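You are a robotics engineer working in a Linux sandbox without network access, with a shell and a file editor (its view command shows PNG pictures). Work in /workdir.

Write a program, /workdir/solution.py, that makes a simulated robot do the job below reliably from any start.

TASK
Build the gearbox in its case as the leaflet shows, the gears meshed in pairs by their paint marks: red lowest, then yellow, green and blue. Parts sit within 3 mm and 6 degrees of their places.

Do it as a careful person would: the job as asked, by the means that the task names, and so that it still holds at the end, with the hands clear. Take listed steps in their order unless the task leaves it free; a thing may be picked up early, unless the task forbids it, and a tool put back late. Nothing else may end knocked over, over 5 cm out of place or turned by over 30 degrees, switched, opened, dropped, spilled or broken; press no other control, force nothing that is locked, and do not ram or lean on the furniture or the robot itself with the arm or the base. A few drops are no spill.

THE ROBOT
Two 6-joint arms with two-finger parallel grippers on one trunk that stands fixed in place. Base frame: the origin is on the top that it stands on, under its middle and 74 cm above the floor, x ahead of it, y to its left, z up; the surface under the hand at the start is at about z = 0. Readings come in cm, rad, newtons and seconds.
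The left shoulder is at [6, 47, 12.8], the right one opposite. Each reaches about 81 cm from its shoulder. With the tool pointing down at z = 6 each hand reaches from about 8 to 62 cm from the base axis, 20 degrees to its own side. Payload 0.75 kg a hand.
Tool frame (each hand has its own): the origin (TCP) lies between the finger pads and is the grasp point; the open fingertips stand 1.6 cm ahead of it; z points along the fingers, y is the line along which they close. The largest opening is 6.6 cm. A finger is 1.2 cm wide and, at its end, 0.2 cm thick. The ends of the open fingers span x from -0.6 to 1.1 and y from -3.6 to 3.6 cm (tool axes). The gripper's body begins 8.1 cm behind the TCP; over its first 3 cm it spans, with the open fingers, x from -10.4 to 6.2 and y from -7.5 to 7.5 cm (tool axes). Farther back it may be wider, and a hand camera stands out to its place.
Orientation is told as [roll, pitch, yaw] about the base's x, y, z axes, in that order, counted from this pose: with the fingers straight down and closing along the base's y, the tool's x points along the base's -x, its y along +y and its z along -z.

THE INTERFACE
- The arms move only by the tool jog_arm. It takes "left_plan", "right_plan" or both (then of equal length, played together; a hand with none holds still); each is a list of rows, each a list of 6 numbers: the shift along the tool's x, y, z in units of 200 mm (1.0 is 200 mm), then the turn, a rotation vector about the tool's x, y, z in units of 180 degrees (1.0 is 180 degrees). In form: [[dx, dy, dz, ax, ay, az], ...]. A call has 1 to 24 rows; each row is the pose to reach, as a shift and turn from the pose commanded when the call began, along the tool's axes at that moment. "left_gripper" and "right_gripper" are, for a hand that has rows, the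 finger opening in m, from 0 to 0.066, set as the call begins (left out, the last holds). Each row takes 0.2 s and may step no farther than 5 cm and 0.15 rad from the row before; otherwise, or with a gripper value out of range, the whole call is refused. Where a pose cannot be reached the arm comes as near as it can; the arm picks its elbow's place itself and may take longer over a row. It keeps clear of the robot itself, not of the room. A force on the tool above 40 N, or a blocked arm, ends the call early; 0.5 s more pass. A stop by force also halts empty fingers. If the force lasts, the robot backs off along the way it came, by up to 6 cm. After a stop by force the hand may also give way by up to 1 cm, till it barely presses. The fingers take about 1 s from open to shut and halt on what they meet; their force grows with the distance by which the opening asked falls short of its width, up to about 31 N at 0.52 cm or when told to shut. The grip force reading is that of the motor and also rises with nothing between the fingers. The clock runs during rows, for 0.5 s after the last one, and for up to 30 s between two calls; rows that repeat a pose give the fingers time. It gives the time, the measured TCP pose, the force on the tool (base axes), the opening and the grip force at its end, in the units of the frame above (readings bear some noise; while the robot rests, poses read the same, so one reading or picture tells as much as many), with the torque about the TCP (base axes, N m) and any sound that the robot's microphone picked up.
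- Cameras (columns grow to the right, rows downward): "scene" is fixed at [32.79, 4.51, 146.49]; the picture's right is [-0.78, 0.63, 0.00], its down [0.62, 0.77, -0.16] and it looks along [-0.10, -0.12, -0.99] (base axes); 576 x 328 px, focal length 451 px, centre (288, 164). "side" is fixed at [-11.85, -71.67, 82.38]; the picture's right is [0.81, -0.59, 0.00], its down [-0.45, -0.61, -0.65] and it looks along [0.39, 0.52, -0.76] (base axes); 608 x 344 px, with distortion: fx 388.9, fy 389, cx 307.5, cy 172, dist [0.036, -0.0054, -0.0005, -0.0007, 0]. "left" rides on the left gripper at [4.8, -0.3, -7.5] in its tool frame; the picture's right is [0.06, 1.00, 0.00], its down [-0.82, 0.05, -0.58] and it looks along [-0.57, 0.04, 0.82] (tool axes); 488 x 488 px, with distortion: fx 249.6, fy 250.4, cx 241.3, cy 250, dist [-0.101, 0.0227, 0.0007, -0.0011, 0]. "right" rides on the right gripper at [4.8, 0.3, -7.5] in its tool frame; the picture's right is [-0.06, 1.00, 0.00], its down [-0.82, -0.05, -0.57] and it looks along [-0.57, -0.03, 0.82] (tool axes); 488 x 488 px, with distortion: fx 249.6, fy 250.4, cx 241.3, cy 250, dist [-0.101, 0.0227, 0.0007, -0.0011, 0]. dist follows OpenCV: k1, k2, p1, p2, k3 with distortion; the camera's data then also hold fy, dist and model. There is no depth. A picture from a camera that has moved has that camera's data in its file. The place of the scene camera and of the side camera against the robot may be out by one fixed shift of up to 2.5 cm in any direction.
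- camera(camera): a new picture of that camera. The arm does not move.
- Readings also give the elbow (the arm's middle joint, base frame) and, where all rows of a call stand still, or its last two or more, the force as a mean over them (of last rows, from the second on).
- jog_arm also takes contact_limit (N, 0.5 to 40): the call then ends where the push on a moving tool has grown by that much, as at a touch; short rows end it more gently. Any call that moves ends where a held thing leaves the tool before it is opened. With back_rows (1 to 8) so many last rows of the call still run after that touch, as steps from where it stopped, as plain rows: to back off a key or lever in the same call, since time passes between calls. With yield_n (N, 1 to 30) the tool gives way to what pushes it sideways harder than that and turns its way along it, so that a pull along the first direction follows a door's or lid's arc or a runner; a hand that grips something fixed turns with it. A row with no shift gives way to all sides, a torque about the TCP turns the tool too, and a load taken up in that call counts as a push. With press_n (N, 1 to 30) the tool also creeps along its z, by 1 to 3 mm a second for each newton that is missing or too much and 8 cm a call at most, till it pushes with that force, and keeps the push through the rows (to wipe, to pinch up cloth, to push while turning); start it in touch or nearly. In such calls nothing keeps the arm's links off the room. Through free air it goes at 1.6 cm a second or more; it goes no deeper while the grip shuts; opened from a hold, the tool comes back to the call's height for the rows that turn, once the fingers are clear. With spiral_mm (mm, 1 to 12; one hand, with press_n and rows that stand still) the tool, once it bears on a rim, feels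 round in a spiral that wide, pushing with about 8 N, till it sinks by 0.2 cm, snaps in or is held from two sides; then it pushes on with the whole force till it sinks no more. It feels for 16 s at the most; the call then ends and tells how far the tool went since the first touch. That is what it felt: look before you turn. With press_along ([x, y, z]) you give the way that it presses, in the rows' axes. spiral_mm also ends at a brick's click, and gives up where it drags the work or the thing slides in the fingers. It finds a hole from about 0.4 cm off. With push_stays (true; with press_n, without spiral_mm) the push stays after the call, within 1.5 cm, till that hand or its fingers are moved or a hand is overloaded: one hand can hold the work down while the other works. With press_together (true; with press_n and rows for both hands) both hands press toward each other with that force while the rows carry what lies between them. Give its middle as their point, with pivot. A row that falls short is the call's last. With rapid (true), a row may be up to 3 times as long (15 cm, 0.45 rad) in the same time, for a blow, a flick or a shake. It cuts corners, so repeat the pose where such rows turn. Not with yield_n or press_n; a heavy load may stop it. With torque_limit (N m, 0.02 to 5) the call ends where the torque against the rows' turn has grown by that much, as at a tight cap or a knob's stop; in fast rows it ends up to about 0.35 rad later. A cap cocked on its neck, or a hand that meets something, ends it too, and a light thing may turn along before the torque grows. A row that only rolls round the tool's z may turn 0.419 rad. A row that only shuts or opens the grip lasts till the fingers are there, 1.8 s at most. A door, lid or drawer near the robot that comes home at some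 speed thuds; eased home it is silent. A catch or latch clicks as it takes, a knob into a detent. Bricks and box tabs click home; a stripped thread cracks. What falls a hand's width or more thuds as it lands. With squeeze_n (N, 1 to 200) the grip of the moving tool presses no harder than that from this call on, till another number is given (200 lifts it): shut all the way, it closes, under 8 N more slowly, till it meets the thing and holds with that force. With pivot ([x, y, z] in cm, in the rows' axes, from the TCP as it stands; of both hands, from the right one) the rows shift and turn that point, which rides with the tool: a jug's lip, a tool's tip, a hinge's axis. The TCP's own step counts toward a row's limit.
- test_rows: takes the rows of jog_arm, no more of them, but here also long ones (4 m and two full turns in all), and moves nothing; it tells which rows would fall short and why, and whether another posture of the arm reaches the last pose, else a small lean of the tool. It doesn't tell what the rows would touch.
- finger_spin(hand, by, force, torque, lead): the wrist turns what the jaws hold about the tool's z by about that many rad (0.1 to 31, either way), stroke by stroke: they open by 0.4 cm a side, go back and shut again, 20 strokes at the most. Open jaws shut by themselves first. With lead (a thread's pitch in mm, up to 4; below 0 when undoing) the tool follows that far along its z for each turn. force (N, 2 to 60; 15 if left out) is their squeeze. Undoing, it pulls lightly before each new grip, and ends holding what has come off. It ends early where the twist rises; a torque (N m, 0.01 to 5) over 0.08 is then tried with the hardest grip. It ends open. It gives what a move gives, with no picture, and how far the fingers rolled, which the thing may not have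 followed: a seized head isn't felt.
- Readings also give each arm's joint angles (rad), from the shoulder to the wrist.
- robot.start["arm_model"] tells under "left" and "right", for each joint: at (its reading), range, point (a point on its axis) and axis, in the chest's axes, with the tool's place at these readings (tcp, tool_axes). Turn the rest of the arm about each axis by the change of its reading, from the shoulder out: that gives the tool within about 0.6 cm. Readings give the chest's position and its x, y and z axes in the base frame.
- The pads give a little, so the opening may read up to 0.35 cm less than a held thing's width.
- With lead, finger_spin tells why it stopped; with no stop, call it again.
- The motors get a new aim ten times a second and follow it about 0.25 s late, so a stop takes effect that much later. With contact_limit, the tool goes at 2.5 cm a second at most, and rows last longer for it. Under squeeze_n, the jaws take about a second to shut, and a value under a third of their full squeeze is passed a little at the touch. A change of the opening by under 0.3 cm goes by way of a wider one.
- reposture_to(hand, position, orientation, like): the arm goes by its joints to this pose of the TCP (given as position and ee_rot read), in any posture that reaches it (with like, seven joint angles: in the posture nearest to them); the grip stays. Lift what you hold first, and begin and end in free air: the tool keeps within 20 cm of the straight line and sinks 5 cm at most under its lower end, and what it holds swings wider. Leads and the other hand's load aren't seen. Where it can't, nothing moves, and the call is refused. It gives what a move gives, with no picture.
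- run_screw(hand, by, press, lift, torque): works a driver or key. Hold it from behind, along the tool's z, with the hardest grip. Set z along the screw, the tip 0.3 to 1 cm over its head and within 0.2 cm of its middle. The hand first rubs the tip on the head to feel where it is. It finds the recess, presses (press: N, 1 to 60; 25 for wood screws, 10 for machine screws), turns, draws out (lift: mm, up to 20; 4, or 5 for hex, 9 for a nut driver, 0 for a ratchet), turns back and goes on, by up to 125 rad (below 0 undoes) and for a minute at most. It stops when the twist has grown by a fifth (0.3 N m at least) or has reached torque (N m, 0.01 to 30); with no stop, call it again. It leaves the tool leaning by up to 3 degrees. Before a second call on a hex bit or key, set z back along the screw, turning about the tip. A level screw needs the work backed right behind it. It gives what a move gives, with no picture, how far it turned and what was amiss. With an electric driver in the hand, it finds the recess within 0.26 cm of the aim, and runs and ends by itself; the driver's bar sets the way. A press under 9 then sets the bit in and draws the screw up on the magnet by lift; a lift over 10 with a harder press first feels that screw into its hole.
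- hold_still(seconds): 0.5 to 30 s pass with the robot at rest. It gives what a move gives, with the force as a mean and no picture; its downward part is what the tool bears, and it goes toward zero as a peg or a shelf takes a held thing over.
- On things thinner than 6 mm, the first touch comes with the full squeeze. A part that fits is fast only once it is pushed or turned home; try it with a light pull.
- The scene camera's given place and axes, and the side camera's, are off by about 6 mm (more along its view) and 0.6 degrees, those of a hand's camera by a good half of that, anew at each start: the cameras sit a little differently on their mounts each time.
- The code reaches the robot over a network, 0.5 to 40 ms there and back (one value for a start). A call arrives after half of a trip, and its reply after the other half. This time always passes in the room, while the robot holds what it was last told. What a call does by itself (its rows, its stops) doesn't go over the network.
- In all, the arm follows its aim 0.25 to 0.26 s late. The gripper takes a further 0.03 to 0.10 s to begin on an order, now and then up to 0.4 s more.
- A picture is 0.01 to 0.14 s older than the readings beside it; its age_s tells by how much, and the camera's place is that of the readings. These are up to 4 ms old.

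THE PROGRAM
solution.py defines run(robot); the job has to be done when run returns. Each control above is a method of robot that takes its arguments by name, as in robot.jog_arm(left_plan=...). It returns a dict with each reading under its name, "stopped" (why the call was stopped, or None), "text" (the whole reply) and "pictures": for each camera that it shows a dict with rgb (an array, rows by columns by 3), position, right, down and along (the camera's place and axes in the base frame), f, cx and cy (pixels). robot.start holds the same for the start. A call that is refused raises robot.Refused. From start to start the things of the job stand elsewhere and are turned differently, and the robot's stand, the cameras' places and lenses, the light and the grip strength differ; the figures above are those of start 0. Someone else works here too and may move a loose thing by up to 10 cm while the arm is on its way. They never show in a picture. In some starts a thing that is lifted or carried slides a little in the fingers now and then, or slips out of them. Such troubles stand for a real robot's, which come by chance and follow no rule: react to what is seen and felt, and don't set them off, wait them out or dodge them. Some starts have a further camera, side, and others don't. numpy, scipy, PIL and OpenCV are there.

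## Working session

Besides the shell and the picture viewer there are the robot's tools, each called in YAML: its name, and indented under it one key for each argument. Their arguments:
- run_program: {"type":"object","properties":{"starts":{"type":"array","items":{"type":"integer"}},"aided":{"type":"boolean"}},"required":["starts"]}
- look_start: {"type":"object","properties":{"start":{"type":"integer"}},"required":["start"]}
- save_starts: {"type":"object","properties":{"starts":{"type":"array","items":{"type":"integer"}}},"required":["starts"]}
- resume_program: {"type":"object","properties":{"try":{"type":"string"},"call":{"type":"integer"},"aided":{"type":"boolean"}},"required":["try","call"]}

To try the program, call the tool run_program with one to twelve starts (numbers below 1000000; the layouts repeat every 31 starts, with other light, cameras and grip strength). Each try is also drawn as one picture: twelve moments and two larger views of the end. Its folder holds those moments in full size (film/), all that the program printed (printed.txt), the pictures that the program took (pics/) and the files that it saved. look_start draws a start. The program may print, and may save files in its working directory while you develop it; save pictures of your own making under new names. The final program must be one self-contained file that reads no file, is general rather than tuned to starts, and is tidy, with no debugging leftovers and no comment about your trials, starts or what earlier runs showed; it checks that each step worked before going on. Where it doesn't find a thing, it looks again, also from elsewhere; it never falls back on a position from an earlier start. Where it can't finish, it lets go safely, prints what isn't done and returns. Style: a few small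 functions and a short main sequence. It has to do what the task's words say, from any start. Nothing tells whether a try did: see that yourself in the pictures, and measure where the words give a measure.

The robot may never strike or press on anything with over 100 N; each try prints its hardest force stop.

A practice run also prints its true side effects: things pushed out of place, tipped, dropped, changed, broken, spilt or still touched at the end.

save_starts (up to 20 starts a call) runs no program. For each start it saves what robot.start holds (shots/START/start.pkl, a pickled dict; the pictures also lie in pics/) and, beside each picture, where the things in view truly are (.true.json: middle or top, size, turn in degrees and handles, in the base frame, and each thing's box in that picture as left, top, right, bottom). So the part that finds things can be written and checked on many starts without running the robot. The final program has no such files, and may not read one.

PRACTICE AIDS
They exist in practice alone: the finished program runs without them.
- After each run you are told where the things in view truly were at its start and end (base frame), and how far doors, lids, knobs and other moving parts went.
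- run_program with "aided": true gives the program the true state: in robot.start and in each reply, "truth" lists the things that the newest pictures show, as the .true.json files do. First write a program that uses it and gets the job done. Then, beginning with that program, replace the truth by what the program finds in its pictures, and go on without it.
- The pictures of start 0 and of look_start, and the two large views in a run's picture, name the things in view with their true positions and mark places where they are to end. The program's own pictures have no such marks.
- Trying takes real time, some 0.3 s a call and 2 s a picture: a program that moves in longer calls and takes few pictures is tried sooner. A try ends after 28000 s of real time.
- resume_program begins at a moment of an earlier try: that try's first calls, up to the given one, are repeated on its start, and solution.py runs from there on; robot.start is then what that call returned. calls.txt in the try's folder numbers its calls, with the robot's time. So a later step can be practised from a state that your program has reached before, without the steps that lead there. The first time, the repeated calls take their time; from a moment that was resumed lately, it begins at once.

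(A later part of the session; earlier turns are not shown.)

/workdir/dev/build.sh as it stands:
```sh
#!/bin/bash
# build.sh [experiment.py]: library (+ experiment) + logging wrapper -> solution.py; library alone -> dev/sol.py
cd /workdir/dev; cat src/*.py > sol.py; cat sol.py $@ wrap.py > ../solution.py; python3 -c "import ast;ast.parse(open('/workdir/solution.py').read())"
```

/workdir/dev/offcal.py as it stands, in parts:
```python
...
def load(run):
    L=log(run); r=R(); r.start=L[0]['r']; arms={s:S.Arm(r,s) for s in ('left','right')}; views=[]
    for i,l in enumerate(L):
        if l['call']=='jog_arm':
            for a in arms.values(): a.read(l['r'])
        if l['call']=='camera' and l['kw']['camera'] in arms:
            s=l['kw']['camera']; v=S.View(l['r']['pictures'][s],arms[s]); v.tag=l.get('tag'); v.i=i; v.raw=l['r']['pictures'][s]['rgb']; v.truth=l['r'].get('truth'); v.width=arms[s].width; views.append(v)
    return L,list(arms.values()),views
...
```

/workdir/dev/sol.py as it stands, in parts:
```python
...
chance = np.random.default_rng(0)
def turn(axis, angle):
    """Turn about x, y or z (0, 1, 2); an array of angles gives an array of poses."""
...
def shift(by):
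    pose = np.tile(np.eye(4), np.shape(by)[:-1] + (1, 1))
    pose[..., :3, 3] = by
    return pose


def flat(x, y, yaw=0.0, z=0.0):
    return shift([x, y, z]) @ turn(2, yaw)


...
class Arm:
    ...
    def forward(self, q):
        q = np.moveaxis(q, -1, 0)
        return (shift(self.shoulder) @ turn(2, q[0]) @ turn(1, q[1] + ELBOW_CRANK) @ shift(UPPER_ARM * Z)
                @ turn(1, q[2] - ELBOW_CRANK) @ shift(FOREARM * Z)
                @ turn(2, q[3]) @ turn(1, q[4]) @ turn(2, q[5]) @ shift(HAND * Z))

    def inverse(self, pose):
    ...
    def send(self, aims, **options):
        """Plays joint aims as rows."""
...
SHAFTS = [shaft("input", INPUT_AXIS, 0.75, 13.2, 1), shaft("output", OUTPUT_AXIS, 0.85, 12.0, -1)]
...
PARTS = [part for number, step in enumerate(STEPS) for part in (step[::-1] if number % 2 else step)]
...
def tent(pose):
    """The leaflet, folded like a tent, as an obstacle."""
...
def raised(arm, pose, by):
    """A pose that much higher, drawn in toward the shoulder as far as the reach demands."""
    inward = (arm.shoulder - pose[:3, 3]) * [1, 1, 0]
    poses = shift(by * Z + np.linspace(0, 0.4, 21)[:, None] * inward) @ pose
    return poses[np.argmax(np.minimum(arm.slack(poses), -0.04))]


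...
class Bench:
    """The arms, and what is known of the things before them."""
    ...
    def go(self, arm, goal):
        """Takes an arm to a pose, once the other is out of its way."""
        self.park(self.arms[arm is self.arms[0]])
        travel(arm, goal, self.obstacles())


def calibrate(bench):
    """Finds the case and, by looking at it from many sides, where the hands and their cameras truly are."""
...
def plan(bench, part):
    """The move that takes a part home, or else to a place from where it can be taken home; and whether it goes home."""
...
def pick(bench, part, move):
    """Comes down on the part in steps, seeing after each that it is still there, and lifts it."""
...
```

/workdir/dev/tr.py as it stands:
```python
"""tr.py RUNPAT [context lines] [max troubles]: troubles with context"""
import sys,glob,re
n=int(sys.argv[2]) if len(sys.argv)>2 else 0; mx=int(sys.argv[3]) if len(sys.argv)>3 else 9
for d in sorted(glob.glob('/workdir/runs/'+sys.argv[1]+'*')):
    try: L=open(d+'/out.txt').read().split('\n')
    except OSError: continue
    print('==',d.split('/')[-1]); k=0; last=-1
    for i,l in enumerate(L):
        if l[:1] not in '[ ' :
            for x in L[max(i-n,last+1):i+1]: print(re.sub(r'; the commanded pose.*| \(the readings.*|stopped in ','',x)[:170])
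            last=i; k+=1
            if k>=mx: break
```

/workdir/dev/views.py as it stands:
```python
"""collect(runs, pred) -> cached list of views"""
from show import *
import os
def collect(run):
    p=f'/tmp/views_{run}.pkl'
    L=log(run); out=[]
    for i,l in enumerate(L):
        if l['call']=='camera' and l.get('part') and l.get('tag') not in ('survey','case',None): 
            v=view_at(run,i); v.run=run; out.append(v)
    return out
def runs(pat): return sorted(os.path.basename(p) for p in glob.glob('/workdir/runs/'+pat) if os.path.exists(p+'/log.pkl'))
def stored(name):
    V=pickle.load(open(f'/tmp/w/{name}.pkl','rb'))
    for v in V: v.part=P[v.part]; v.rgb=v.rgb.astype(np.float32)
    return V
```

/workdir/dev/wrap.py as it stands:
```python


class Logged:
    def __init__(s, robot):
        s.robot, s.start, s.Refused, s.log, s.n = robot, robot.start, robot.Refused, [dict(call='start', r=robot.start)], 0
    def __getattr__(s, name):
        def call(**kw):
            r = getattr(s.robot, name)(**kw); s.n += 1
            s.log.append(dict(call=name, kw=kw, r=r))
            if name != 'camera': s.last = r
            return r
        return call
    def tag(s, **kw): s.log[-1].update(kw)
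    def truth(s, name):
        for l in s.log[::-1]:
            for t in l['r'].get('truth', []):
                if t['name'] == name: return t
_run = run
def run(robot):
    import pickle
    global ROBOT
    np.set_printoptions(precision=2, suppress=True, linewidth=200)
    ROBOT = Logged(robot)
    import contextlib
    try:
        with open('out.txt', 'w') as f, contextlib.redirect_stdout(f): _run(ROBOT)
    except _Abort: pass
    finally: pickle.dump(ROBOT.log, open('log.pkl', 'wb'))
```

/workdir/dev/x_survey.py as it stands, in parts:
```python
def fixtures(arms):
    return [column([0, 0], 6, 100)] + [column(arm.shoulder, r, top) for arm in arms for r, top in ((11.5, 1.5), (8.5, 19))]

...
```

```bash
cd /workdir/dev; cat > x_dither.py <<'E'

def run(robot):
    import pickle
    bench = Bench(robot); calibrate(bench)
    bench.fixtures.append(tent(bench.case @ shift(17 * X)))
    for p in PARTS:
        t = ROBOT.truth(p.name)
        if t: bench.places[p] = flat(*t['centre'][:2], np.radians(t['yaw']), t['foot_top_z'][0])
    bench.holders = {p: bench.places[p] for p in SHAFTS}
    out = []
    def cart(arm, aim, c, vert=0):
        c = np.asarray(c, complex); w = c * np.exp(1j * aim[0])
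        return arm.inverse(shift(np.c_[w.real, w.imag, vert * c.imag]) @ arm.forward(aim))
    def spiral(n, per, w, flat_=0): 
        k = np.arange(1, n + 1); return w * np.minimum((n - k) / (n - max(flat_, 1)), 1) * np.exp(2j * np.pi * k / per)
    J = np.array([10, 35, -35, 15, 20, 15]) / 1000
    pats = dict(
        A=lambda a, q: cart(a, q, spiral(8, 6, 0.5, 4) * np.exp(-1j * q[0])),
        B=lambda a, q: cart(a, q, spiral(14, 6, 0.6)),
        C=lambda a, q: cart(a, q, spiral(14, 4, 0.7)),
        D=lambda a, q: cart(a, q, (1 + 1j) * np.repeat([0.6, -0.45, 0.3, -0.15, 0], 2)[:-1]),
        E=lambda a, q: q + np.outer(np.repeat([1, -0.8, 0.6, -0.4, 0], 2)[:-1], J),
        F=lambda a, q: q + np.outer(np.repeat([1, -0.85, 0.7, -0.55, 0.4, -0.25, 0], 2)[:-1], J),
        G=lambda a, q: q + np.outer(np.linspace(2, 0, 12) * (-1) ** np.arange(12), J),
        H=lambda a, q: q + np.outer(spiral(14, 3, 1.6).real, J))
    def trial(arm, tag, reps):
        base = arm.forward(arm.aim)
        for _ in range(reps):
            for name, f in pats.items():
                aim = arm.inverse(shift(chance.uniform(-.3, .3, 3)) @ base)
                pre = aim + chance.uniform(-1, 1, 6) * np.abs(J)
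                try: arm.send(np.vstack([pre, pre, aim, f(arm, aim)]))
                except Trouble as t: print(name, t); continue
                out.append((tag, name, aim, arm.motors.copy(), (arm.forward(arm.motors) - arm.forward(aim))[:3, 3] @ turn(2, aim[0])[:3, :3]))
        arm.send([arm.inverse(base)] * 2)
    for part in SHAFTS[::-1]:
        move, _ = plan(bench, part); arm = move.arm
        hover = shift((part.entry - part.seat + 4.5) * Z) @ move.goal
        if part is SHAFTS[1]: pick(bench, part, move)
        bench.go(arm, raised(arm, hover @ move.grasp, 0.1)); trial(arm, part.name, 7)
    pickle.dump(out, open('dither.pkl', 'wb'))
class _Abort(Exception): pass
E
./build.sh x_dither.py; python3 - <<'E'
from views import *
# is the arm at rest when a stir ends? compare with the pose at the following camera call
for run in runs('019*')[:3]:
    L=log(run); d=[]
    for a,b in zip(L,L[1:]):
        if a['call']=='jog_arm' and b['call']=='camera':
            s=b['kw']['camera']
            if s+'_plan' in a['kw'] and len(a['kw'][s+'_plan'])==8 and s in a['r']['pictures']: d.append(np.array(a['r']['pictures'][s]['position'])-b['r']['pictures'][s]['position'])
    print(len(d),np.abs(d).mean(0) if d else list(L[120]['r']['pictures']))
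E
```

```text
0 []
0 []
0 []
```

run_program:
  starts: [33,39,35,34]
  aided: true

```text
start 33: the program ran to its end; ended at 492 s after 170 calls; force stops 0; side effects: gb output shaft is still touched; picture: runs/020_start33/film.png
truly, at the start (base frame, cm): small ball bearing middle [29.1, 54.8, 0.6], turned 49.0 degrees; input shaft middle [41.9, 18.8, 7.0], turned -98.0 degrees; red marked input gear middle [23.3, 16.5, 0.9], turned 27.0 degrees; yellow marked input gear middle [20.2, 25.4, 0.9], turned 103.0 degrees; green marked input gear middle [32.7, 27.2, 0.9], turned -70.0 degrees; blue marked input gear middle [14.0, 33.2, 0.9], turned -53.0 degrees; small shaft washer middle [28.3, 41.9, 1.5], turned -102.0 degrees; large ball bearing middle [34.3, -42.9, 0.6], turned -152.0 degrees; output shaft middle [45.9, -8.9, 6.4], turned -90.0 degrees; red marked output gear middle [10.4, -6.4, 0.9], turned -5.0 degrees; yellow marked output gear middle [26.5, -22.1, 0.9], turned -79.0 degrees; green marked output gear middle [21.2, -13.4, 0.9], turned 112.0 degrees; blue marked output gear middle [33.0, -9.6, 0.9], turned -26.0 degrees; large shaft washer middle [34.0, -31.3, 1.5], turned -61.0 degrees; selector drum middle [27.7, 34.6, 5.1], turned 125.0 degrees; bearing plate middle [15.4, -30.0, 0.5], turned -165.0 degrees
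truly, at the end (base frame, cm): small ball bearing middle [29.1, 54.8, 0.6], turned 49.0 degrees; input shaft middle [41.9, 18.8, 7.0], turned -98.0 degrees; red marked input gear middle [23.3, 16.5, 0.9], turned 27.0 degrees; yellow marked input gear middle [20.2, 25.4, 0.9], turned 103.0 degrees; green marked input gear middle [32.7, 27.2, 0.9], turned -70.0 degrees; blue marked input gear middle [14.0, 33.2, 0.9], turned -53.0 degrees; small shaft washer middle [28.3, 41.9, 1.5], turned -102.0 degrees; large ball bearing middle [34.3, -42.9, 0.6], turned -152.0 degrees; output shaft middle [31.5, -44.7, 19.5], turned -122.0 degrees; red marked output gear middle [10.4, -6.4, 0.9], turned -5.0 degrees; yellow marked output gear middle [26.5, -22.1, 0.9], turned -79.0 degrees; green marked output gear middle [21.2, -13.4, 0.9], turned 112.0 degrees; blue marked output gear middle [33.0, -9.6, 0.9], turned -26.0 degrees; large shaft washer middle [34.0, -31.3, 1.5], turned -61.0 degrees; selector drum middle [27.7, 34.6, 5.1], turned 125.0 degrees; bearing plate middle [15.4, -30.0, 0.5], turned -165.0 degrees

start 39: the program ran to its end; ended at 489 s after 171 calls; force stops 0; side effects: gb output shaft is still touched; picture: runs/020_start39/film.png
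truly, at the start (base frame, cm): small ball bearing middle [21.4, 43.8, 0.6], turned 94.0 degrees; input shaft middle [50.9, 11.5, 7.0], turned -87.0 degrees; red marked input gear middle [39.2, 20.3, 0.9], turned -34.0 degrees; yellow marked input gear middle [34.2, 10.2, 0.9], turned 62.0 degrees; green marked input gear middle [35.1, 31.1, 0.9], turned 86.0 degrees; blue marked input gear middle [24.6, 30.0, 0.9], turned 147.0 degrees; small shaft washer middle [45.7, 40.3, 1.5], turned -90.0 degrees; large ball bearing middle [48.5, -47.3, 0.6], turned -146.0 degrees; output shaft middle [51.7, -12.8, 6.4], turned -109.0 degrees; red marked output gear middle [22.1, -34.6, 0.9], turned 88.0 degrees; yellow marked output gear middle [46.5, -25.2, 0.9], turned -55.0 degrees; green marked output gear middle [14.4, -11.2, 0.9], turned -32.0 degrees; blue marked output gear middle [37.9, -15.9, 0.9], turned 87.0 degrees; large shaft washer middle [30.3, -31.9, 1.5], turned -78.0 degrees; selector drum middle [16.5, 7.8, 5.1], turned -124.0 degrees; bearing plate middle [58.7, -26.3, 0.5], turned 22.0 degrees
truly, at the end (base frame, cm): small ball bearing middle [21.4, 43.8, 0.6], turned 94.0 degrees; input shaft middle [50.9, 11.5, 7.0], turned -87.0 degrees; red marked input gear middle [39.2, 20.3, 0.9], turned -34.0 degrees; yellow marked input gear middle [34.2, 10.2, 0.9], turned 62.0 degrees; green marked input gear middle [35.1, 31.1, 0.9], turned 86.0 degrees; blue marked input gear middle [24.6, 30.0, 0.9], turned 147.0 degrees; small shaft washer middle [45.7, 40.3, 1.5], turned -90.0 degrees; large ball bearing middle [48.5, -47.3, 0.6], turned -146.0 degrees; output shaft middle [31.1, -43.8, 19.6], turned -142.0 degrees; red marked output gear middle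 [22.1, -34.6, 0.9], turned 88.0 degrees; yellow marked output gear middle [46.5, -25.2, 0.9], turned -55.0 degrees; green marked output gear middle [14.4, -11.2, 0.9], turned -32.0 degrees; blue marked output gear middle [37.9, -15.9, 0.9], turned 87.0 degrees; large shaft washer middle [30.3, -31.9, 1.5], turned -78.0 degrees; selector drum middle [16.5, 7.8, 5.1], turned -124.0 degrees; bearing plate middle [58.7, -26.3, 0.5], turned 22.0 degrees

start 35: the program ran to its end; ended at 494 s after 173 calls; force stops 0; side effects: gb output shaft is still touched; picture: runs/020_start35/film.png
truly, at the start (base frame, cm): small ball bearing middle [26.1, 36.6, 0.6], turned -21.0 degrees; input shaft middle [40.9, 11.7, 7.0], turned -97.0 degrees; red marked input gear middle [22.5, 16.5, 0.9], turned 30.0 degrees; yellow marked input gear middle [12.3, 13.2, 0.9], turned 9.0 degrees; green marked input gear middle [27.2, 24.6, 0.9], turned 85.0 degrees; blue marked input gear middle [3.2, 25.8, 0.9], turned 107.0 degrees; small shaft washer middle [34.3, 26.7, 1.5], turned -86.0 degrees; large ball bearing middle [0.7, -16.7, 0.6], turned -107.0 degrees; output shaft middle [43.3, -20.1, 6.4], turned -91.0 degrees; red marked output gear middle [21.9, -33.3, 0.9], turned 163.0 degrees; yellow marked output gear middle [34.1, -31.6, 0.9], turned -57.0 degrees; green marked output gear middle [19.7, -13.1, 0.9], turned -15.0 degrees; blue marked output gear middle [34.1, -20.3, 0.9], turned -132.0 degrees; large shaft washer middle [23.8, -47.1, 1.5], turned -54.0 degrees; selector drum middle [53.5, 28.9, 5.1], turned -124.0 degrees; bearing plate middle [43.3, -44.4, 0.5], turned -13.0 degrees
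truly, at the end (base frame, cm): small ball bearing middle [26.1, 36.6, 0.6], turned -21.0 degrees; input shaft middle [40.9, 11.7, 7.0], turned -97.0 degrees; red marked input gear middle [22.5, 16.5, 0.9], turned 30.0 degrees; yellow marked input gear middle [12.3, 13.2, 0.9], turned 9.0 degrees; green marked input gear middle [27.2, 24.6, 0.9], turned 85.0 degrees; blue marked input gear middle [3.2, 25.8, 0.9], turned 107.0 degrees; small shaft washer middle [34.3, 26.7, 1.5], turned -86.0 degrees; large ball bearing middle [0.7, -16.7, 0.6], turned -107.0 degrees; output shaft middle [31.1, -44.7, 19.7], turned -122.0 degrees; red marked output gear middle [21.9, -33.3, 0.9], turned 163.0 degrees; yellow marked output gear middle [34.1, -31.6, 0.9], turned -57.0 degrees; green marked output gear middle [19.7, -13.1, 0.9], turned -15.0 degrees; blue marked output gear middle [34.1, -20.3, 0.9], turned -132.0 degrees; large shaft washer middle [23.8, -47.1, 1.5], turned -54.0 degrees; selector drum middle [53.5, 28.9, 5.1], turned -124.0 degrees; bearing plate middle [43.3, -44.4, 0.5], turned -13.0 degrees

start 34: the program ran to its end; ended at 465 s after 171 calls; force stops 0; side effects: gb output shaft is still touched; picture: runs/020_start34/film.png
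truly, at the start (base frame, cm): small ball bearing middle [25.3, 11.9, 0.6], turned 147.0 degrees; input shaft middle [52.2, 21.1, 7.0], turned -79.0 degrees; red marked input gear middle [39.6, 27.4, 0.9], turned -135.0 degrees; yellow marked input gear middle [15.9, 14.4, 0.9], turned -110.0 degrees; green marked input gear middle [29.2, 34.6, 0.9], turned 1.0 degrees; blue marked input gear middle [22.0, 36.1, 0.9], turned -75.0 degrees; small shaft washer middle [38.1, 36.4, 1.5], turned -104.0 degrees; large ball bearing middle [45.1, -18.2, 0.6], turned 18.0 degrees; output shaft middle [54.7, -10.2, 6.4], turned -87.0 degrees; red marked output gear middle [17.2, -25.0, 0.9], turned 51.0 degrees; yellow marked output gear middle [33.6, -22.9, 0.9], turned -59.0 degrees; green marked output gear middle [22.5, -2.6, 0.9], turned -140.0 degrees; blue marked output gear middle [37.3, -10.8, 0.9], turned -22.0 degrees; large shaft washer middle [42.1, -25.8, 1.5], turned -90.0 degrees; selector drum middle [65.5, 49.6, 5.1], turned -77.0 degrees; bearing plate middle [68.8, -22.9, 0.5], turned 111.0 degrees
truly, at the end (base frame, cm): small ball bearing middle [25.3, 11.9, 0.6], turned 147.0 degrees; input shaft middle [52.2, 21.1, 7.0], turned -79.0 degrees; red marked input gear middle [39.6, 27.4, 0.9], turned -135.0 degrees; yellow marked input gear middle [15.9, 14.4, 0.9], turned -110.0 degrees; green marked input gear middle [29.2, 34.6, 0.9], turned 1.0 degrees; blue marked input gear middle [22.0, 36.1, 0.9], turned -75.0 degrees; small shaft washer middle [38.1, 36.4, 1.5], turned -104.0 degrees; large ball bearing middle [45.1, -18.2, 0.6], turned 18.0 degrees; output shaft middle [29.0, -44.6, 19.8], turned -111.0 degrees; red marked output gear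 middle [17.2, -25.0, 0.9], turned 51.0 degrees; yellow marked output gear middle [33.6, -22.9, 0.9], turned -59.0 degrees; green marked output gear middle [22.5, -2.6, 0.9], turned -140.0 degrees; blue marked output gear middle [37.3, -10.8, 0.9], turned -22.0 degrees; large shaft washer middle [42.1, -25.8, 1.5], turned -90.0 degrees; selector drum middle [65.5, 49.6, 5.1], turned -77.0 degrees; bearing plate middle [68.8, -22.9, 0.5], turned 111.0 degrees
```

```bash
cd /workdir/dev; cat > dith.py <<'E'
from views import *
tot={}
for run in runs(sys.argv[1]+'*'):
    D=pickle.load(open(f'/workdir/runs/{run}/dither.pkl','rb'))
    for tag in dict.fromkeys(d[0] for d in D):
        s=f'{run[-2:]} {tag[:3]}'
        for n in dict.fromkeys(d[1] for d in D):
            e=np.array([d[4] for d in D if d[0]==tag and d[1]==n]); sd=e.std(0,ddof=1); tot.setdefault((tag,n),[]).append(sd**2); s+=f' {n}'+str((sd*100).round().astype(int).tolist()).replace(' ','')
        print(s,[d for d in D if d[0]==tag][0][2][1:3].round(2))
for k,v in tot.items(): print(k,np.sqrt(np.mean(v,0)))
E
python3 dith.py 020
```

```text
33 out A[9,7,6] B[5,4,19] C[8,7,30] D[6,7,9] E[12,9,16] F[9,6,41] G[4,14,24] H[11,9,23] [0.66 0.64]
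33 inp A[3,4,6] B[2,3,8] C[3,5,12] D[4,6,10] E[7,6,6] F[7,5,8] G[6,6,15] H[6,8,14] [0.44 0.98]
34 out A[4,3,22] B[3,3,12] C[3,4,17] D[2,5,18] E[4,4,21] F[5,6,24] H[5,9,23] G-9223372036854775808 [0.75 0.59]
34 inp A[3,3,6] B[4,4,4] C[5,2,9] D[3,2,7] E[8,3,7] F[5,8,15] H[9,7,8] G[9,7,13] [0.49 0.87]
35 out A[7,7,18] B[7,7,11] C[2,5,18] D[4,8,17] E[7,9,12] F[4,11,14] G[10,9,18] H[6,7,21] [0.43 1.01]
35 inp A[3,7,27] B[4,7,13] C[5,7,27] D[10,5,23] E[16,15,16] F[6,9,17] G[8,9,33] H[13,8,24] [0.53 0.83]
39 out A[6,4,11] B[3,7,16] C[4,4,21] D[5,5,16] E[9,10,16] F[6,5,10] G[10,8,23] H[9,8,20] [0.56 0.83]
39 inp A[3,5,18] B[2,3,18] C[4,3,23] D[6,5,20] E[6,6,17] F[10,6,9] G[8,7,19] H[9,9,24] [0.62 0.68]
('output shaft', 'A') [0.067 0.054 0.156]
('output shaft', 'B') [0.048 0.056 0.147]
('output shaft', 'C') [0.048 0.051 0.22 ]
('output shaft', 'D') [0.045 0.065 0.154]
('output shaft', 'E') [0.086 0.083 0.166]
('output shaft', 'F') [0.064 0.073 0.251]
numpy/_core/_methods.py:222: RuntimeWarning: Degrees of freedom <= 0 for slice
  ret = _var(a, axis=axis, dtype=dtype, out=out, ddof=ddof,
numpy/_core/_methods.py:180: RuntimeWarning: invalid value encountered in divide
  arrmean = um.true_divide(arrmean, div, out=arrmean,
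numpy/_core/_methods.py:214: RuntimeWarning: invalid value encountered in scalar divide
  ret = ret.dtype.type(ret / rcount)
/workdir/dev/dith.py:8: RuntimeWarning: invalid value encountered in cast
  e=np.array([d[4] for d in D if d[0]==tag and d[1]==n]); sd=e.std(0,ddof=1); tot.setdefault((tag,n),[]).append(sd**2); s+=f' {n}'+str((sd*100).round().astype(int).tolist()).replace(' ','')
Traceback (most recent call last):
  File "/workdir/dev/dith.py", line 10, in <module>
    for k,v in tot.items(): print(k,np.sqrt(np.mean(v,0)))
                                            ~~~~~~~^^^^^
ValueError: setting an array element with a sequence. The requested array has an inhomogeneous shape after 1 dimensions. The detected shape was (4,) + inhomogeneous part.
```

```bash
cd /workdir/dev; cat > /tmp/g.py <<'E'
from views import *
for run,tag in (('020_start35','inp'),('020_start39','inp'),('020_start33','out'),('020_start34','out')):
    D=[d for d in pickle.load(open(f'/workdir/runs/{run}/dither.pkl','rb')) if d[0][:3]==tag]
    for n in 'ABD':
        E=sorted([(d[2][1],d[3][1],(d[2]-d[3])[2]) for d in D if d[1]==n])
        print(run[-2:],tag,n,' '.join('%d>%d(%d,%d)'%(a*1000,m*1000,(a-m)*1000,l*1000) for a,m,l in E))
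    print('   all j2:',sorted(int(d[3][1]*1000) for d in D))
E
PYTHONPATH=$PYTHONPATH:. python3 /tmp/g.py
```

```text
35 inp A 520>539(-18,-2) 523>536(-12,-17) 527>551(-23,-17) 528>549(-20,-8) 532>546(-13,-17) 532>548(-15,-11) 534>557(-23,-10)
35 inp B 512>527(-14,-12) 520>541(-20,-15) 531>550(-19,-15) 535>553(-18,-12) 538>555(-16,-16) 539>557(-17,-13) 540>557(-17,-14)
35 inp D 509>523(-13,-16) 512>526(-14,-18) 518>520(-2,-27) 521>532(-11,-16) 525>537(-11,-31) 531>553(-21,-9) 536>555(-18,-12)
   all j2: [520, 521, 521, 523, 526, 527, 529, 531, 532, 532, 535, 535, 535, 536, 537, 537, 537, 539, 539, 540, 541, 541, 543, 544, 546, 546, 546, 546, 546, 547, 548, 548, 548, 549, 549, 549, 550, 550, 551, 551, 551, 551, 552, 553, 553, 554, 555, 555, 556, 557, 557, 557, 557, 557, 557, 558]
39 inp A 616>643(-26,-9) 617>646(-29,2) 621>645(-24,-7) 629>649(-20,-24) 641>669(-27,-9) 644>668(-24,-16) 657>680(-23,-26)
39 inp B 598>615(-17,-18) 616>635(-18,-21) 624>642(-17,-22) 626>646(-19,-10) 627>646(-18,-7) 632>650(-17,-12) 645>662(-17,-23)
39 inp D 618>640(-22,-27) 627>655(-27,-13) 629>643(-13,-28) 632>651(-18,-28) 638>659(-20,-15) 640>663(-22,-13) 647>665(-18,-35)
   all j2: [615, 623, 628, 630, 630, 630, 631, 633, 633, 634, 634, 635, 637, 637, 638, 638, 638, 640, 640, 642, 643, 643, 643, 643, 643, 645, 646, 646, 646, 646, 647, 648, 649, 649, 649, 650, 650, 651, 651, 651, 652, 655, 657, 659, 661, 661, 662, 662, 663, 665, 668, 669, 670, 676, 676, 680]
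33 out A 634>645(-11,-12) 641>660(-19,0) 641>655(-13,-10) 647>657(-9,-16) 660>668(-7,-17) 662>667(-5,-19) 665>681(-15,-3)
33 out B 638>665(-27,-15) 642>667(-25,-6) 647>671(-24,-12) 647>676(-29,5) 649>674(-24,-5) 663>683(-20,-22) 664>689(-25,-7)
33 out D 635>657(-22,-22) 641>667(-26,-14) 643>666(-22,-20) 650>668(-17,-24) 654>676(-22,-23) 654>673(-18,-23) 661>691(-29,-9)
   all j2: [641, 641, 645, 648, 653, 655, 656, 657, 657, 660, 663, 665, 665, 666, 666, 667, 667, 667, 667, 668, 668, 671, 671, 672, 672, 672, 673, 674, 674, 674, 674, 675, 675, 676, 676, 676, 676, 676, 677, 677, 677, 681, 682, 683, 683, 684, 684, 684, 689, 691, 692, 693, 694, 695, 697]
34 out A 717>732(-15,-14) 723>730(-6,-33) 742>758(-15,-16) 742>747(-4,-39) 743>762(-18,-27) 746>759(-13,-19) 757>769(-11,-21)
34 out B 706>734(-28,-20) 711>731(-20,-28) 730>754(-24,-27) 731>760(-28,-18) 738>759(-21,-36) 748>774(-25,-21) 755>780(-25,-29)
34 out D 713>739(-25,-37) 715>732(-17,-41) 716>743(-27,-31) 729>751(-21,-34) 731>757(-25,-31) 736>761(-25,-37) 747>767(-19,-48)
   all j2: [726, 729, 729, 730, 731, 732, 732, 733, 734, 736, 739, 742, 742, 742, 743, 743, 745, 747, 747, 750, 751, 754, 757, 757, 758, 758, 759, 759, 759, 759, 760, 760, 761, 761, 761, 762, 767, 767, 767, 769, 771, 771, 773, 774, 776, 779, 780, 782, 782]
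```

```bash
cd /workdir/dev; sed -n 13,40p ../runs/019_start45/out.txt | cut -c1-150; python3 tr.py 019_start34 6 2 | tail -7; python3 tr.py 019_start61 14 2 | tail -15 | grep -v "see fit 0.[89]"; python3 tr.py 019_start38 12 1| grep -v "see hover"; grep -h "sink" ../runs/019_start{32,50}/out.txt | cut -c1-170 | sed 's/  */ /g' | awk 'NR>4' | tail -42 | head -24
```

```text
      see hover 0.86 [ 0.    0.   -0.06  0.01]
      see fit 0.91 [ 0.    0.   -0.06]
      see fit 0.91 [ 0.    0.    0.12 -0.02]
[119 189s]   settle 3 [-0.    0.06 -0.09] T[37.1, -7.8, 6.2] tilt 0 z[5.6, 6.8]
[129 209s]   sink [1.41 1.37 1.06 0.94 0.57 0.6  0.57 0.57 0.48] T[37.0, -7.8, 5.1] tilt 1 z[4.5, 5.7]
      see fit 0.91 [ 0.01  0.   -0.07]
      see fit 0.92 [ 0.   -0.    0.07 -0.02]
[136 219s]   settle 4 [ 0.01  0.06 -0.2 ] T[37.1, -7.8, 6.0] tilt 1 z[5.4, 6.6]
[146 239s]   sink [1.21 1.19 0.64 0.64 0.49 0.45 0.43 0.45 0.37] T[37.1, -7.9, 5.0] tilt 9 z[4.1, 6.0]
      see fit 0.76 [-0.18 -0.   -1.05]
      see fit 0.96 [ 0.03  0.01  0.76 -0.19]
[149 243s]   closed 3.38 T[37.0, -7.8, 5.0] tilt 11 z[4.0, 6.0]
      see fit 0.76 [ 0.09  0.02 -0.9 ]
      see fit 0.93 [ 0.03  0.    0.88 -0.19]
[156 253s]   settle 4 [-0.38  0.61 -1.11] T[36.9, -7.2, 5.3] tilt 0 z[4.7, 5.8]
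[160 260s]   sink [0.24 0.24 0.24] T[37.1, -7.8, 5.1] tilt 5 z[4.3, 5.9]
      see fit 0.85 [-0.14 -0.05 -0.79]
      see fit 0.94 [ 0.02  0.01  0.49 -0.18]
[163 262s]   closed 3.42 T[37.1, -7.8, 5.0] tilt 12 z[4.0, 6.0]
      see fit 0.79 [ 0.05  0.   -0.92]
      see fit 0.94 [ 0.05 -0.02  0.8  -0.29]
The small ball bearing: the left arm was stopped (stopped in row 5 (left hand): the held thing left the tool; the commanded pose is now the measured o
The small ball bearing: the left arm was stopped (stopped in row 4 (left hand): the force on the tool passed its limit at 47 N (the readings are from 
The small ball bearing: the left arm was stopped (stopped in row 4 (left hand): the force on the tool passed its limit at 42 N (the readings are from 
      see hover 0.98 [-0.   -0.01  0.02]
[413 640s]   settle 1 [-0.04  0.07 -0.01] T[15.9, 14.4, 0.9] tilt 0 z[0.0, 1.7]
      see hover 0.98 [-0.03  0.   -0.03]
[415 641s]   closed 4.05 T[15.9, 14.4, 0.9] tilt 0 z[0.0, 1.7]
      see hover 0.98 [-0.03 -0.06  0.04]
      see hover 0.98 [-0.   -0.   -0.06  0.01]
The yellow marked input gear: the left arm was stopped (row 3 (left hand): the held thing left the tool
[414 662s]   settle 1 [-0.04  0.08  0.08] T[27.1, -2.1, 15.7] tilt 1 z[14.8, 16.6]
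[438 712s]   sink [9.26 8.99 8.62 8.28 7.99 7.42 7.2  7.07 6.74 6.22 5.66 5.05 4.33 3.87 3.18 2.5  1.86 1.16 0.57 0.39 0.39 0.38 0.38] T[27.0, -2.1, 6.1] tilt 1 z[5.2, 7.
      see fit 0.24 [0.22 0.21 0.97]
      see fit 0.25 [-0.04  0.04  1.06 -0.12]
[441 715s]   closed 5.83 T[27.0, -2.1, 6.1] tilt 0 z[5.2, 6.9]
[445 720s]   settle 1 [-0.01 -0.1  -0.07] T[26.9, -2.0, 15.6] tilt 0 z[14.7, 16.5]
[467 765s]   sink [9.45 9.15 8.79 8.67 8.68 8.62 8.14 7.88 7.12 6.52 5.8  5.15 4.45 3.84 3.27 2.59 1.87 1.2  0.65 0.11 0.1 ] T[27.0, -2.1, 6.1] tilt 1 z[5.2, 7.0]
      see fit 0.28 [0.04 0.09 1.17]
      see fit 0.29 [-0.14  0.05  0.84  0.32]
[470 767s]   closed 1.48 T[27.0, -2.3, 6.1] tilt 0 z[5.2, 6.9]
The red marked output gear: the right arm was stopped (row 5 (right hand): the force on the tool passed its limit at 40 N
== 019_start38
[574 905s]   settle 2 [ 0.    0.08 -0.05] T[35.2, -47.3, 0.5] tilt 0 z[0.0, 0.9]
[580 915s]   settle 4 [0.07 0.08 0.02] T[35.2, -47.3, 0.5] tilt 0 z[0.0, 0.9]
[582 916s]   closed 3.28 T[35.2, -47.3, 0.5] tilt 0 z[0.0, 0.9]
The bearing plate: it is not to be seen in the fingers.
[256 400s] sink [10.38 9.96 9.25 8.42 7.5 6.54 5.61 4.57 3.57 2.77 1.87 1. 0.31 0.3 0.06] T[37.1, 7.2, 6.1] tilt 0 z[5.2, 6.9]
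[294 465s] sink [8.47 8.14 7.67 6.46 5.17 4.1 3.07 2.26 1.66 1.15 0.65 0.14 0.08] T[36.9, 2.8, 6.2] tilt 1 z[5.3, 7.2]
[325 514s] sink [ 6.94 6.29 5.6 4.15 2.51 1.31 0.27 -0.03] T[36.9, 2.7, 7.8] tilt 0 z[6.9, 8.6]
[361 576s] sink [8.36 7.7 6.58 5.11 4.11 3.17 2.33 1.4 0.59 0.12 0.12] T[37.0, 7.3, 7.8] tilt 1 z[6.9, 8.7]
[396 633s] sink [6.91 6.4 6.07 5.69 4.61 3.64 2.78 1.93 1.15 0.39 0.01] T[37.0, 7.3, 9.5] tilt 1 z[8.6, 10.3]
[427 683s] sink [5.08 4.74 4.13 2.7 1.26 0.06] T[36.9, 2.7, 9.6] tilt 0 z[8.7, 10.4]
[457 729s] sink [3.29 2.04 0.45 0.02] T[37.0, 2.8, 11.2] tilt 1 z[10.3, 12.1]
[490 783s] sink [5.11 4.63 4.36 4.18 3.74 2.82 1.92 1.08 0.23 0.05] T[36.9, 7.4, 11.2] tilt 0 z[10.3, 12.0]
[538 868s] sink [4.19 3.67 3.69 3.31 3.79 3.5 3.82 3.56 3.66 3.35 3.63 3.42 3.65 3.49 3.35 3.13 3.13 2.82 2.99 2.51 2.46 2.43 2.64 2.82] T[36.9, 7.5, 15.6] tilt 10 z[1
[554 896s] sink [3.95 3.27 3.18 3.12 2.52 2.62 2.63 2.55 2.43] T[36.9, 7.4, 14.9] tilt 10 z[14.5, 15.3]
[590 967s] sink [4.37 3.78 4.08 3.69 3.97 3.93 3.47 3.46 3.3 3.43 3.33 3.25 3.07 3.27 3.22 2.89 3.14 2.88 2.7 3.23 3.09 2.64 2.77 2.83 2.56 2.71 2.64 2.56 2.79] T[37.
[618 1020s] sink [4.29 3.97 4.1 3.84 3.85 3.81 3.05 3.33 3.03 3.03 2.72 2.81 2.59 2.29 1.75 1.42 1.08 0.83 0.55 0.3 0.36 0.45 0.04] T[36.9, 7.5, 12.6] tilt 5 z[12.3, 
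[646 1062s] sink [ 1.91 0.68 -0.1 ] T[37.0, 2.8, 12.1] tilt 0 z[12.0, 12.3]
[676 1112s] sink [ 1.36 1.08 0.98 0.29 -0.05] T[42.3, 5.8, 8.8] tilt 4 z[3.5, 14.0]
[706 1161s] sink [3.04 1.87 0.5 0.19 0.17] T[39.7, 5.0, 12.7] tilt 0 z[12.2, 13.1]
[129 210s] sink [1.46 1.39 1.21 0.97 0.83 0.45 0.37 0.17 0.18 0.18] T[32.0, 2.2, 4.8] tilt 1 z[4.3, 5.4]
[162 264s] sink [1.3 0.85 0.64 0.54 0.38 0.37 0.28] T[32.0, -2.2, 4.9] tilt 6 z[4.1, 5.7]
[196 315s] sink [3.61 3.43 3.42 3.38 2.98 2.84 2.6 1.54 0.73 0.06] T[32.0, -2.2, 7.8] tilt 0 z[1.8, 13.8]
[227 362s] sink [4.05 3.21 1.67 0.3 0.1 0.1 ] T[32.0, 2.1, 8.4] tilt 1 z[1.8, 15.0]
[265 424s] sink [10.41 9.95 9.53 9.23 8.52 7.67 6.88 6.01 5.3 4.44 3.83 2.95 2.26 1.6 0.94 0.21 0.03] T[32.0, 2.2, 6.1] tilt 1 z[5.2, 7.0]
[305 494s] sink [9.14 8.63 7.87 7.07 6.2 5.41 4.6 3.74 3.04 2.34 1.55 0.97 0.87 0.75 0.05] T[32.0, -2.3, 6.2] tilt 1 z[5.2, 7.1]
[342 556s] sink [7.16 6.76 6.42 5.99 5.3 4.53 4.09 3.56 2.87 2.37 1.75 1.22 0.65 0.06] T[31.9, -2.3, 7.8] tilt 1 z[7.0, 8.7]
[379 620s] sink [ 8.43 7.63 6.65 5.64 4.57 3.57 2.56 1.75 0.99 0.17 -0.02] T[31.9, 2.3, 7.8] tilt 0 z[6.9, 8.6]
[412 673s] sink [7.37 6.65 5.82 4.68 3.61 2.86 1.99 1.24 0.55 0.02] T[31.9, 2.4, 9.5] tilt 1 z[8.6, 10.3]
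```

```bash
cd /workdir/dev; python3 det.py 019_start45 117 129 | cut -c1-140; python3 det.py 019_start45 149 156 | cut -c1-140; python3 det.py 019_start32 507 526 | cut -c1-140; python3 det.py 019_start61 426 441 | cut -c1-140; python3 show.py 019_start61:440,469 019_start31:341 019_start38:583 019_start32:508,540 019_start34:653 019_start45:148
```

```text
117 8 rel [-0.05  0.05  1.18] aim [0.39 0.28 2.53] lag [  3 -14 -11   2  -4   0] F [ 9 -2  1] [37.1, -7.7, 5.8] 0   [-1.095  0.803  0.884  0
118 8 rel [-0.02 -0.01  1.43] aim [0.47 0.24 2.99] lag [  3 -16 -14   5  -3  -2] F [ 6  0 -1] [37.0, -7.8, 6.1] 0   
119 8 rel [-0.01  0.04  1.54] aim [0.53 0.27 3.19] lag [  2 -19 -10   5 -10  -3] F [7 0 1] [37.1, -7.8, 6.2] 0   
120 8 rel [0.08 0.06 1.37] aim [0.56 0.25 2.64] lag [  1 -14  -8   7 -10  -2] F [4 0 0] [37.1, -7.8, 6.0] 0   
121 8 rel [0.09 0.06 1.34] aim [0.54 0.22 2.47] lag [  1 -13  -5   6 -11  -4] F [8 0 1] [37.1, -7.8, 6.0] 0   
122 8 rel [0.01 0.41 1.03] aim [0.51 0.19 2.33] lag [ -3 -13 -11   1  -6  -8] F [-5  1 -1] [37.4, -7.6, 5.7] 0   
123 8 rel [ 0.08 -0.07  0.91] aim [ 0.55 -0.02  2.12] lag [  0 -14  -7   2 -10  -3] F [ 7 -1  1] [37.0, -7.9, 5.5] 0   
124 8 rel [-0.08  0.06  0.53] aim [0.52 0.03 1.9 ] lag [ -2 -11 -16   6  -6 -10] F [-9  0 -2] [37.0, -7.7, 5.2] 0   
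125 8 rel [ 0.17 -0.03  0.57] aim [0.6  0.   1.63] lag [  0 -14  -2   3 -13  -5] F [6 0 3] [37.1, -8.0, 5.2] 0   
126 8 rel [0.08 0.12 0.53] aim [0.52 0.03 1.56] lag [ -3  -6 -18   4   3  -6] F [-1  0  0] [37.1, -7.8, 5.2] 2   
127 8 rel [-0.11  0.06  0.54] aim [ 0.5  -0.03  1.42] lag [ -4  -1 -21   8  -4  -8] F [-13  -1  -1] [37.0, -7.7, 5.2] 1   
128 8 rel [-0.01  0.02  0.44] aim [ 0.6  -0.06  1.33] lag [ -3   3 -30   5   6  -8] F [-13  -1  -1] [37.0, -7.8, 5.1] 1   
129 1 rel [0.06 0.02 0.42] aim [0.57 0.24 2.09] lag [  3 -18 -12   2  -4  -1] F [13  0  1] [37.0, -7.8, 5.1] 1   
149 1 rel [0.01 0.01 0.42] aim [0.49 0.15 2.02] lag [  1 -17 -13   3  -1  -4] F [3 0 0] [37.0, -7.8, 5.0] 11 {'left_gripper': 0.0}  [-1.095 
150 1 rel [-0.22 -0.03  0.84] aim [0.52 0.18 3.41] lag [  1 -25 -27   7   2  -2] F [ 0  0 -4] [36.9, -7.6, 5.4] 11   
151 camera fit
152 3 rel [-0.54  0.07  2.54] aim [-0.03  0.36  3.51] lag [   4   50 -129    2   52    6] F [-12   0  -1] [36.9, -7.3, 7.1] 2   
153 8 rel [-0.28  0.27  2.18] aim [0.05 0.36 3.23] lag [  0  22 -77   4  31   1] F [3 0 1] [37.2, -7.5, 6.7] 2   
154 8 rel [-0.97  0.19  0.77] aim [-0.56  0.25  1.48] lag [   1   44 -111    0   48    5] F [-11   0   0] [36.8, -7.0, 5.3] 2   
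155 8 rel [-1.12  0.14  0.67] aim [-0.9   0.23  0.34] lag [  2  33 -54   0  17   7] F [-9  0  6] [36.7, -6.8, 5.3] 0   
156 8 rel [-0.67  0.13  0.65] aim [-0.35  0.27  0.86] lag [  2  43 -93   1  39   0] F [-10   0   3] [36.9, -7.2, 5.3] 0   
507 21 rel [-0.09  0.06  5.65] aim [ 0.18 -0.06  6.45] lag [ -3  -1 -24   0   7   7] F [-12  -1  -4] [37.1, 7.3, 17.8] 1   [-0.897  0.526  0
508 camera fit
509 4 rel [-0.09  0.15  4.54] aim [0.11 0.06 5.37] lag [ -3  -4 -23   3   5   5] F [-15  -1  -4] [37.1, 7.4, 16.6] 13   
510 8 rel [0.17 0.02 3.6 ] aim [0.11 0.06 5.07] lag [  0 -26  -6   3   3   1] F [13  0  5] [37.1, 7.1, 15.6] 13   
511 8 rel [-0.18  0.11  4.51] aim [-0.18  0.13  6.13] lag [  0 -24 -15   1   5   0] F [8 1 1] [37.0, 7.4, 16.5] 13   
512 8 rel [0.01 0.17 4.5 ] aim [-0.09  0.12  6.29] lag [ -2 -31  -9   3   5   1] F [13  0  1] [37.1, 7.3, 16.5] 13   
513 8 rel [-0.09  0.08  4.62] aim [-0.2   0.05  6.46] lag [ -1 -30 -12   2   6   3] F [17  0  4] [37.0, 7.4, 16.7] 13   
514 8 rel [-0.21  0.1   4.76] aim [-0.2   0.06  5.91] lag [ -1 -14 -16   0   8   0] F [10  0  2] [37.0, 7.5, 16.8] 12   
515 8 rel [-0.12 -0.04  4.24] aim [-0.12  0.05  5.94] lag [  3 -23 -20  -2  10  -5] F [ 9  0 -1] [36.9, 7.3, 16.3] 13   
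516 8 rel [-0.17  0.13  4.26] aim [-0.11  0.13  5.53] lag [  1 -14 -21  -2  10  -1] F [4 0 1] [37.0, 7.4, 16.3] 12   
517 8 rel [-0.06  0.09  3.88] aim [-0.06  0.11  5.45] lag [  1 -19 -22  -2  13  -1] F [11  0  2] [37.1, 7.3, 15.9] 12   
518 8 rel [-0.15  0.05  4.36] aim [-0.08  0.11  5.18] lag [  2 -10 -12  -1   4   2] F [2 0 2] [37.0, 7.4, 16.4] 12   
519 8 rel [-0.14  0.13  4.07] aim [-0.04  0.14  5.56] lag [  0 -20 -18   1   5  -3] F [-1  0 -2] [37.0, 7.4, 16.1] 12   
520 8 rel [-0.01  0.05  4.39] aim [-0.01  0.12  5.37] lag [  1 -18  -3   0  -1   3] F [ 8 -1  3] [37.0, 7.3, 16.4] 12   
521 8 rel [-0.15  0.05  4.13] aim [-0.07  0.15  5.59] lag [  2 -14 -27   1  13  -3] F [ 5 -1  1] [37.0, 7.4, 16.2] 12   
522 8 rel [-0.02  0.13  4.23] aim [-0.03  0.18  5.42] lag [  0 -15 -16   3  10   2] F [6 0 2] [37.1, 7.3, 16.3] 12   
523 8 rel [-0.27  0.15  3.92] aim [-0.08  0.16  5.42] lag [  0 -20 -19   1   1  -6] F [ 0  1 -1] [37.0, 7.5, 15.9] 13   
524 8 rel [0.04 0.09 4.2 ] aim [0.04 0.13 5.21] lag [  1 -16  -7   0   2   2] F [9 0 4] [37.1, 7.2, 16.2] 12   
525 8 rel [-0.08  0.09  3.99] aim [-0.05  0.13  5.4 ] lag [  1 -16 -22   1  11  -6] F [7 1 2] [37.0, 7.3, 16.0] 12   
526 8 rel [-0.1   0.02  4.22] aim [-0.06  0.14  5.28] lag [  1 -13 -14   3   5   2] F [8 0 4] [37.0, 7.3, 16.3] 12   
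426 8 rel [ 0.01 -0.09  5.11] aim [ 0.8  -0.28  6.14] lag [ -1  -6 -20  -6  -9  11] F [-4  0  0] [27.0, -2.1, 10.8] 2   [0.992 0.235 1.697 0
427 8 rel [ 0.02 -0.1   4.38] aim [ 0.8  -0.27  5.53] lag [  0  -8 -21  -8  -8  10] F [-2  0 -1] [27.0, -2.1, 10.0] 2   
428 8 rel [ 0.11 -0.06  3.93] aim [ 0.8  -0.28  4.8 ] lag [ -3  -6 -16  -2  -9   1] F [-4  1  2] [27.1, -2.0, 9.6] 2   
429 8 rel [-0.02 -0.09  3.23] aim [ 0.8  -0.28  4.34] lag [ -2  -6 -23  -3  -3   7] F [-5  0 -2] [27.0, -2.2, 8.9] 2   
430 8 rel [-0.04 -0.07  2.56] aim [ 0.8  -0.28  3.64] lag [ -2  -5 -24  -4  -3   7] F [-5  0 -1] [27.0, -2.2, 8.2] 2   
431 8 rel [-0.04 -0.07  1.92] aim [ 0.8  -0.28  2.96] lag [ -2  -6 -22  -5  -6   9] F [-5 -1 -2] [27.0, -2.2, 7.6] 2   
432 8 rel [-0.05 -0.09  1.21] aim [ 0.8  -0.28  2.31] lag [ -2  -6 -23  -6  -3   9] F [-5  1 -2] [27.0, -2.2, 6.8] 2   
433 8 rel [-0.06 -0.07  0.63] aim [ 0.8  -0.28  1.6 ] lag [ -1  -4 -23  -9  -4  13] F [-6  0 -1] [27.0, -2.2, 6.3] 2   
434 8 rel [ 0.04 -0.05  0.44] aim [ 0.8  -0.27  1.14] lag [  0  -2 -18 -11  -9  12] F [-5  0  3] [27.0, -2.1, 6.1] 1   
435 8 rel [ 0.04 -0.04  0.44] aim [ 0.8  -0.27  1.13] lag [  0  -2 -18 -11  -9  12] F [-8  0  2] [27.0, -2.1, 6.1] 1   
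436 8 rel [-0.07 -0.04  0.44] aim [ 0.8  -0.28  1.27] lag [ -3   1 -28 -10   3  12] F [-7  0  0] [27.0, -2.2, 6.1] 1   
437 8 rel [ 0.01 -0.02  0.43] aim [ 0.8  -0.28  1.16] lag [ -3  -1 -20  -4  -5  -1] F [-9  1  4] [27.0, -2.1, 6.1] 1   
438 1 rel [ 0.02 -0.03  0.44] aim [ 0.93 -0.    1.93] lag [  2 -14 -23  -5  -4   4] F [-2 -2  1] [27.0, -2.1, 6.1] 1   
439 1 rel [ 0.03 -0.08  0.44] aim [ 0.93 -0.    1.93] lag [  2 -14 -23   0  -3   0] F [-3  0 -2] [27.0, -2.1, 6.1] 0 {'right_gripper': 0.066
440 camera after
441 1 rel [ 0.02 -0.05  0.39] aim [ 0.95 -0.01  1.87] lag [  1 -14 -22   2  -5   0] F [-2  0 -1] [27.0, -2.1, 6.1] 0 {'right_gripper': 0.0} 
```

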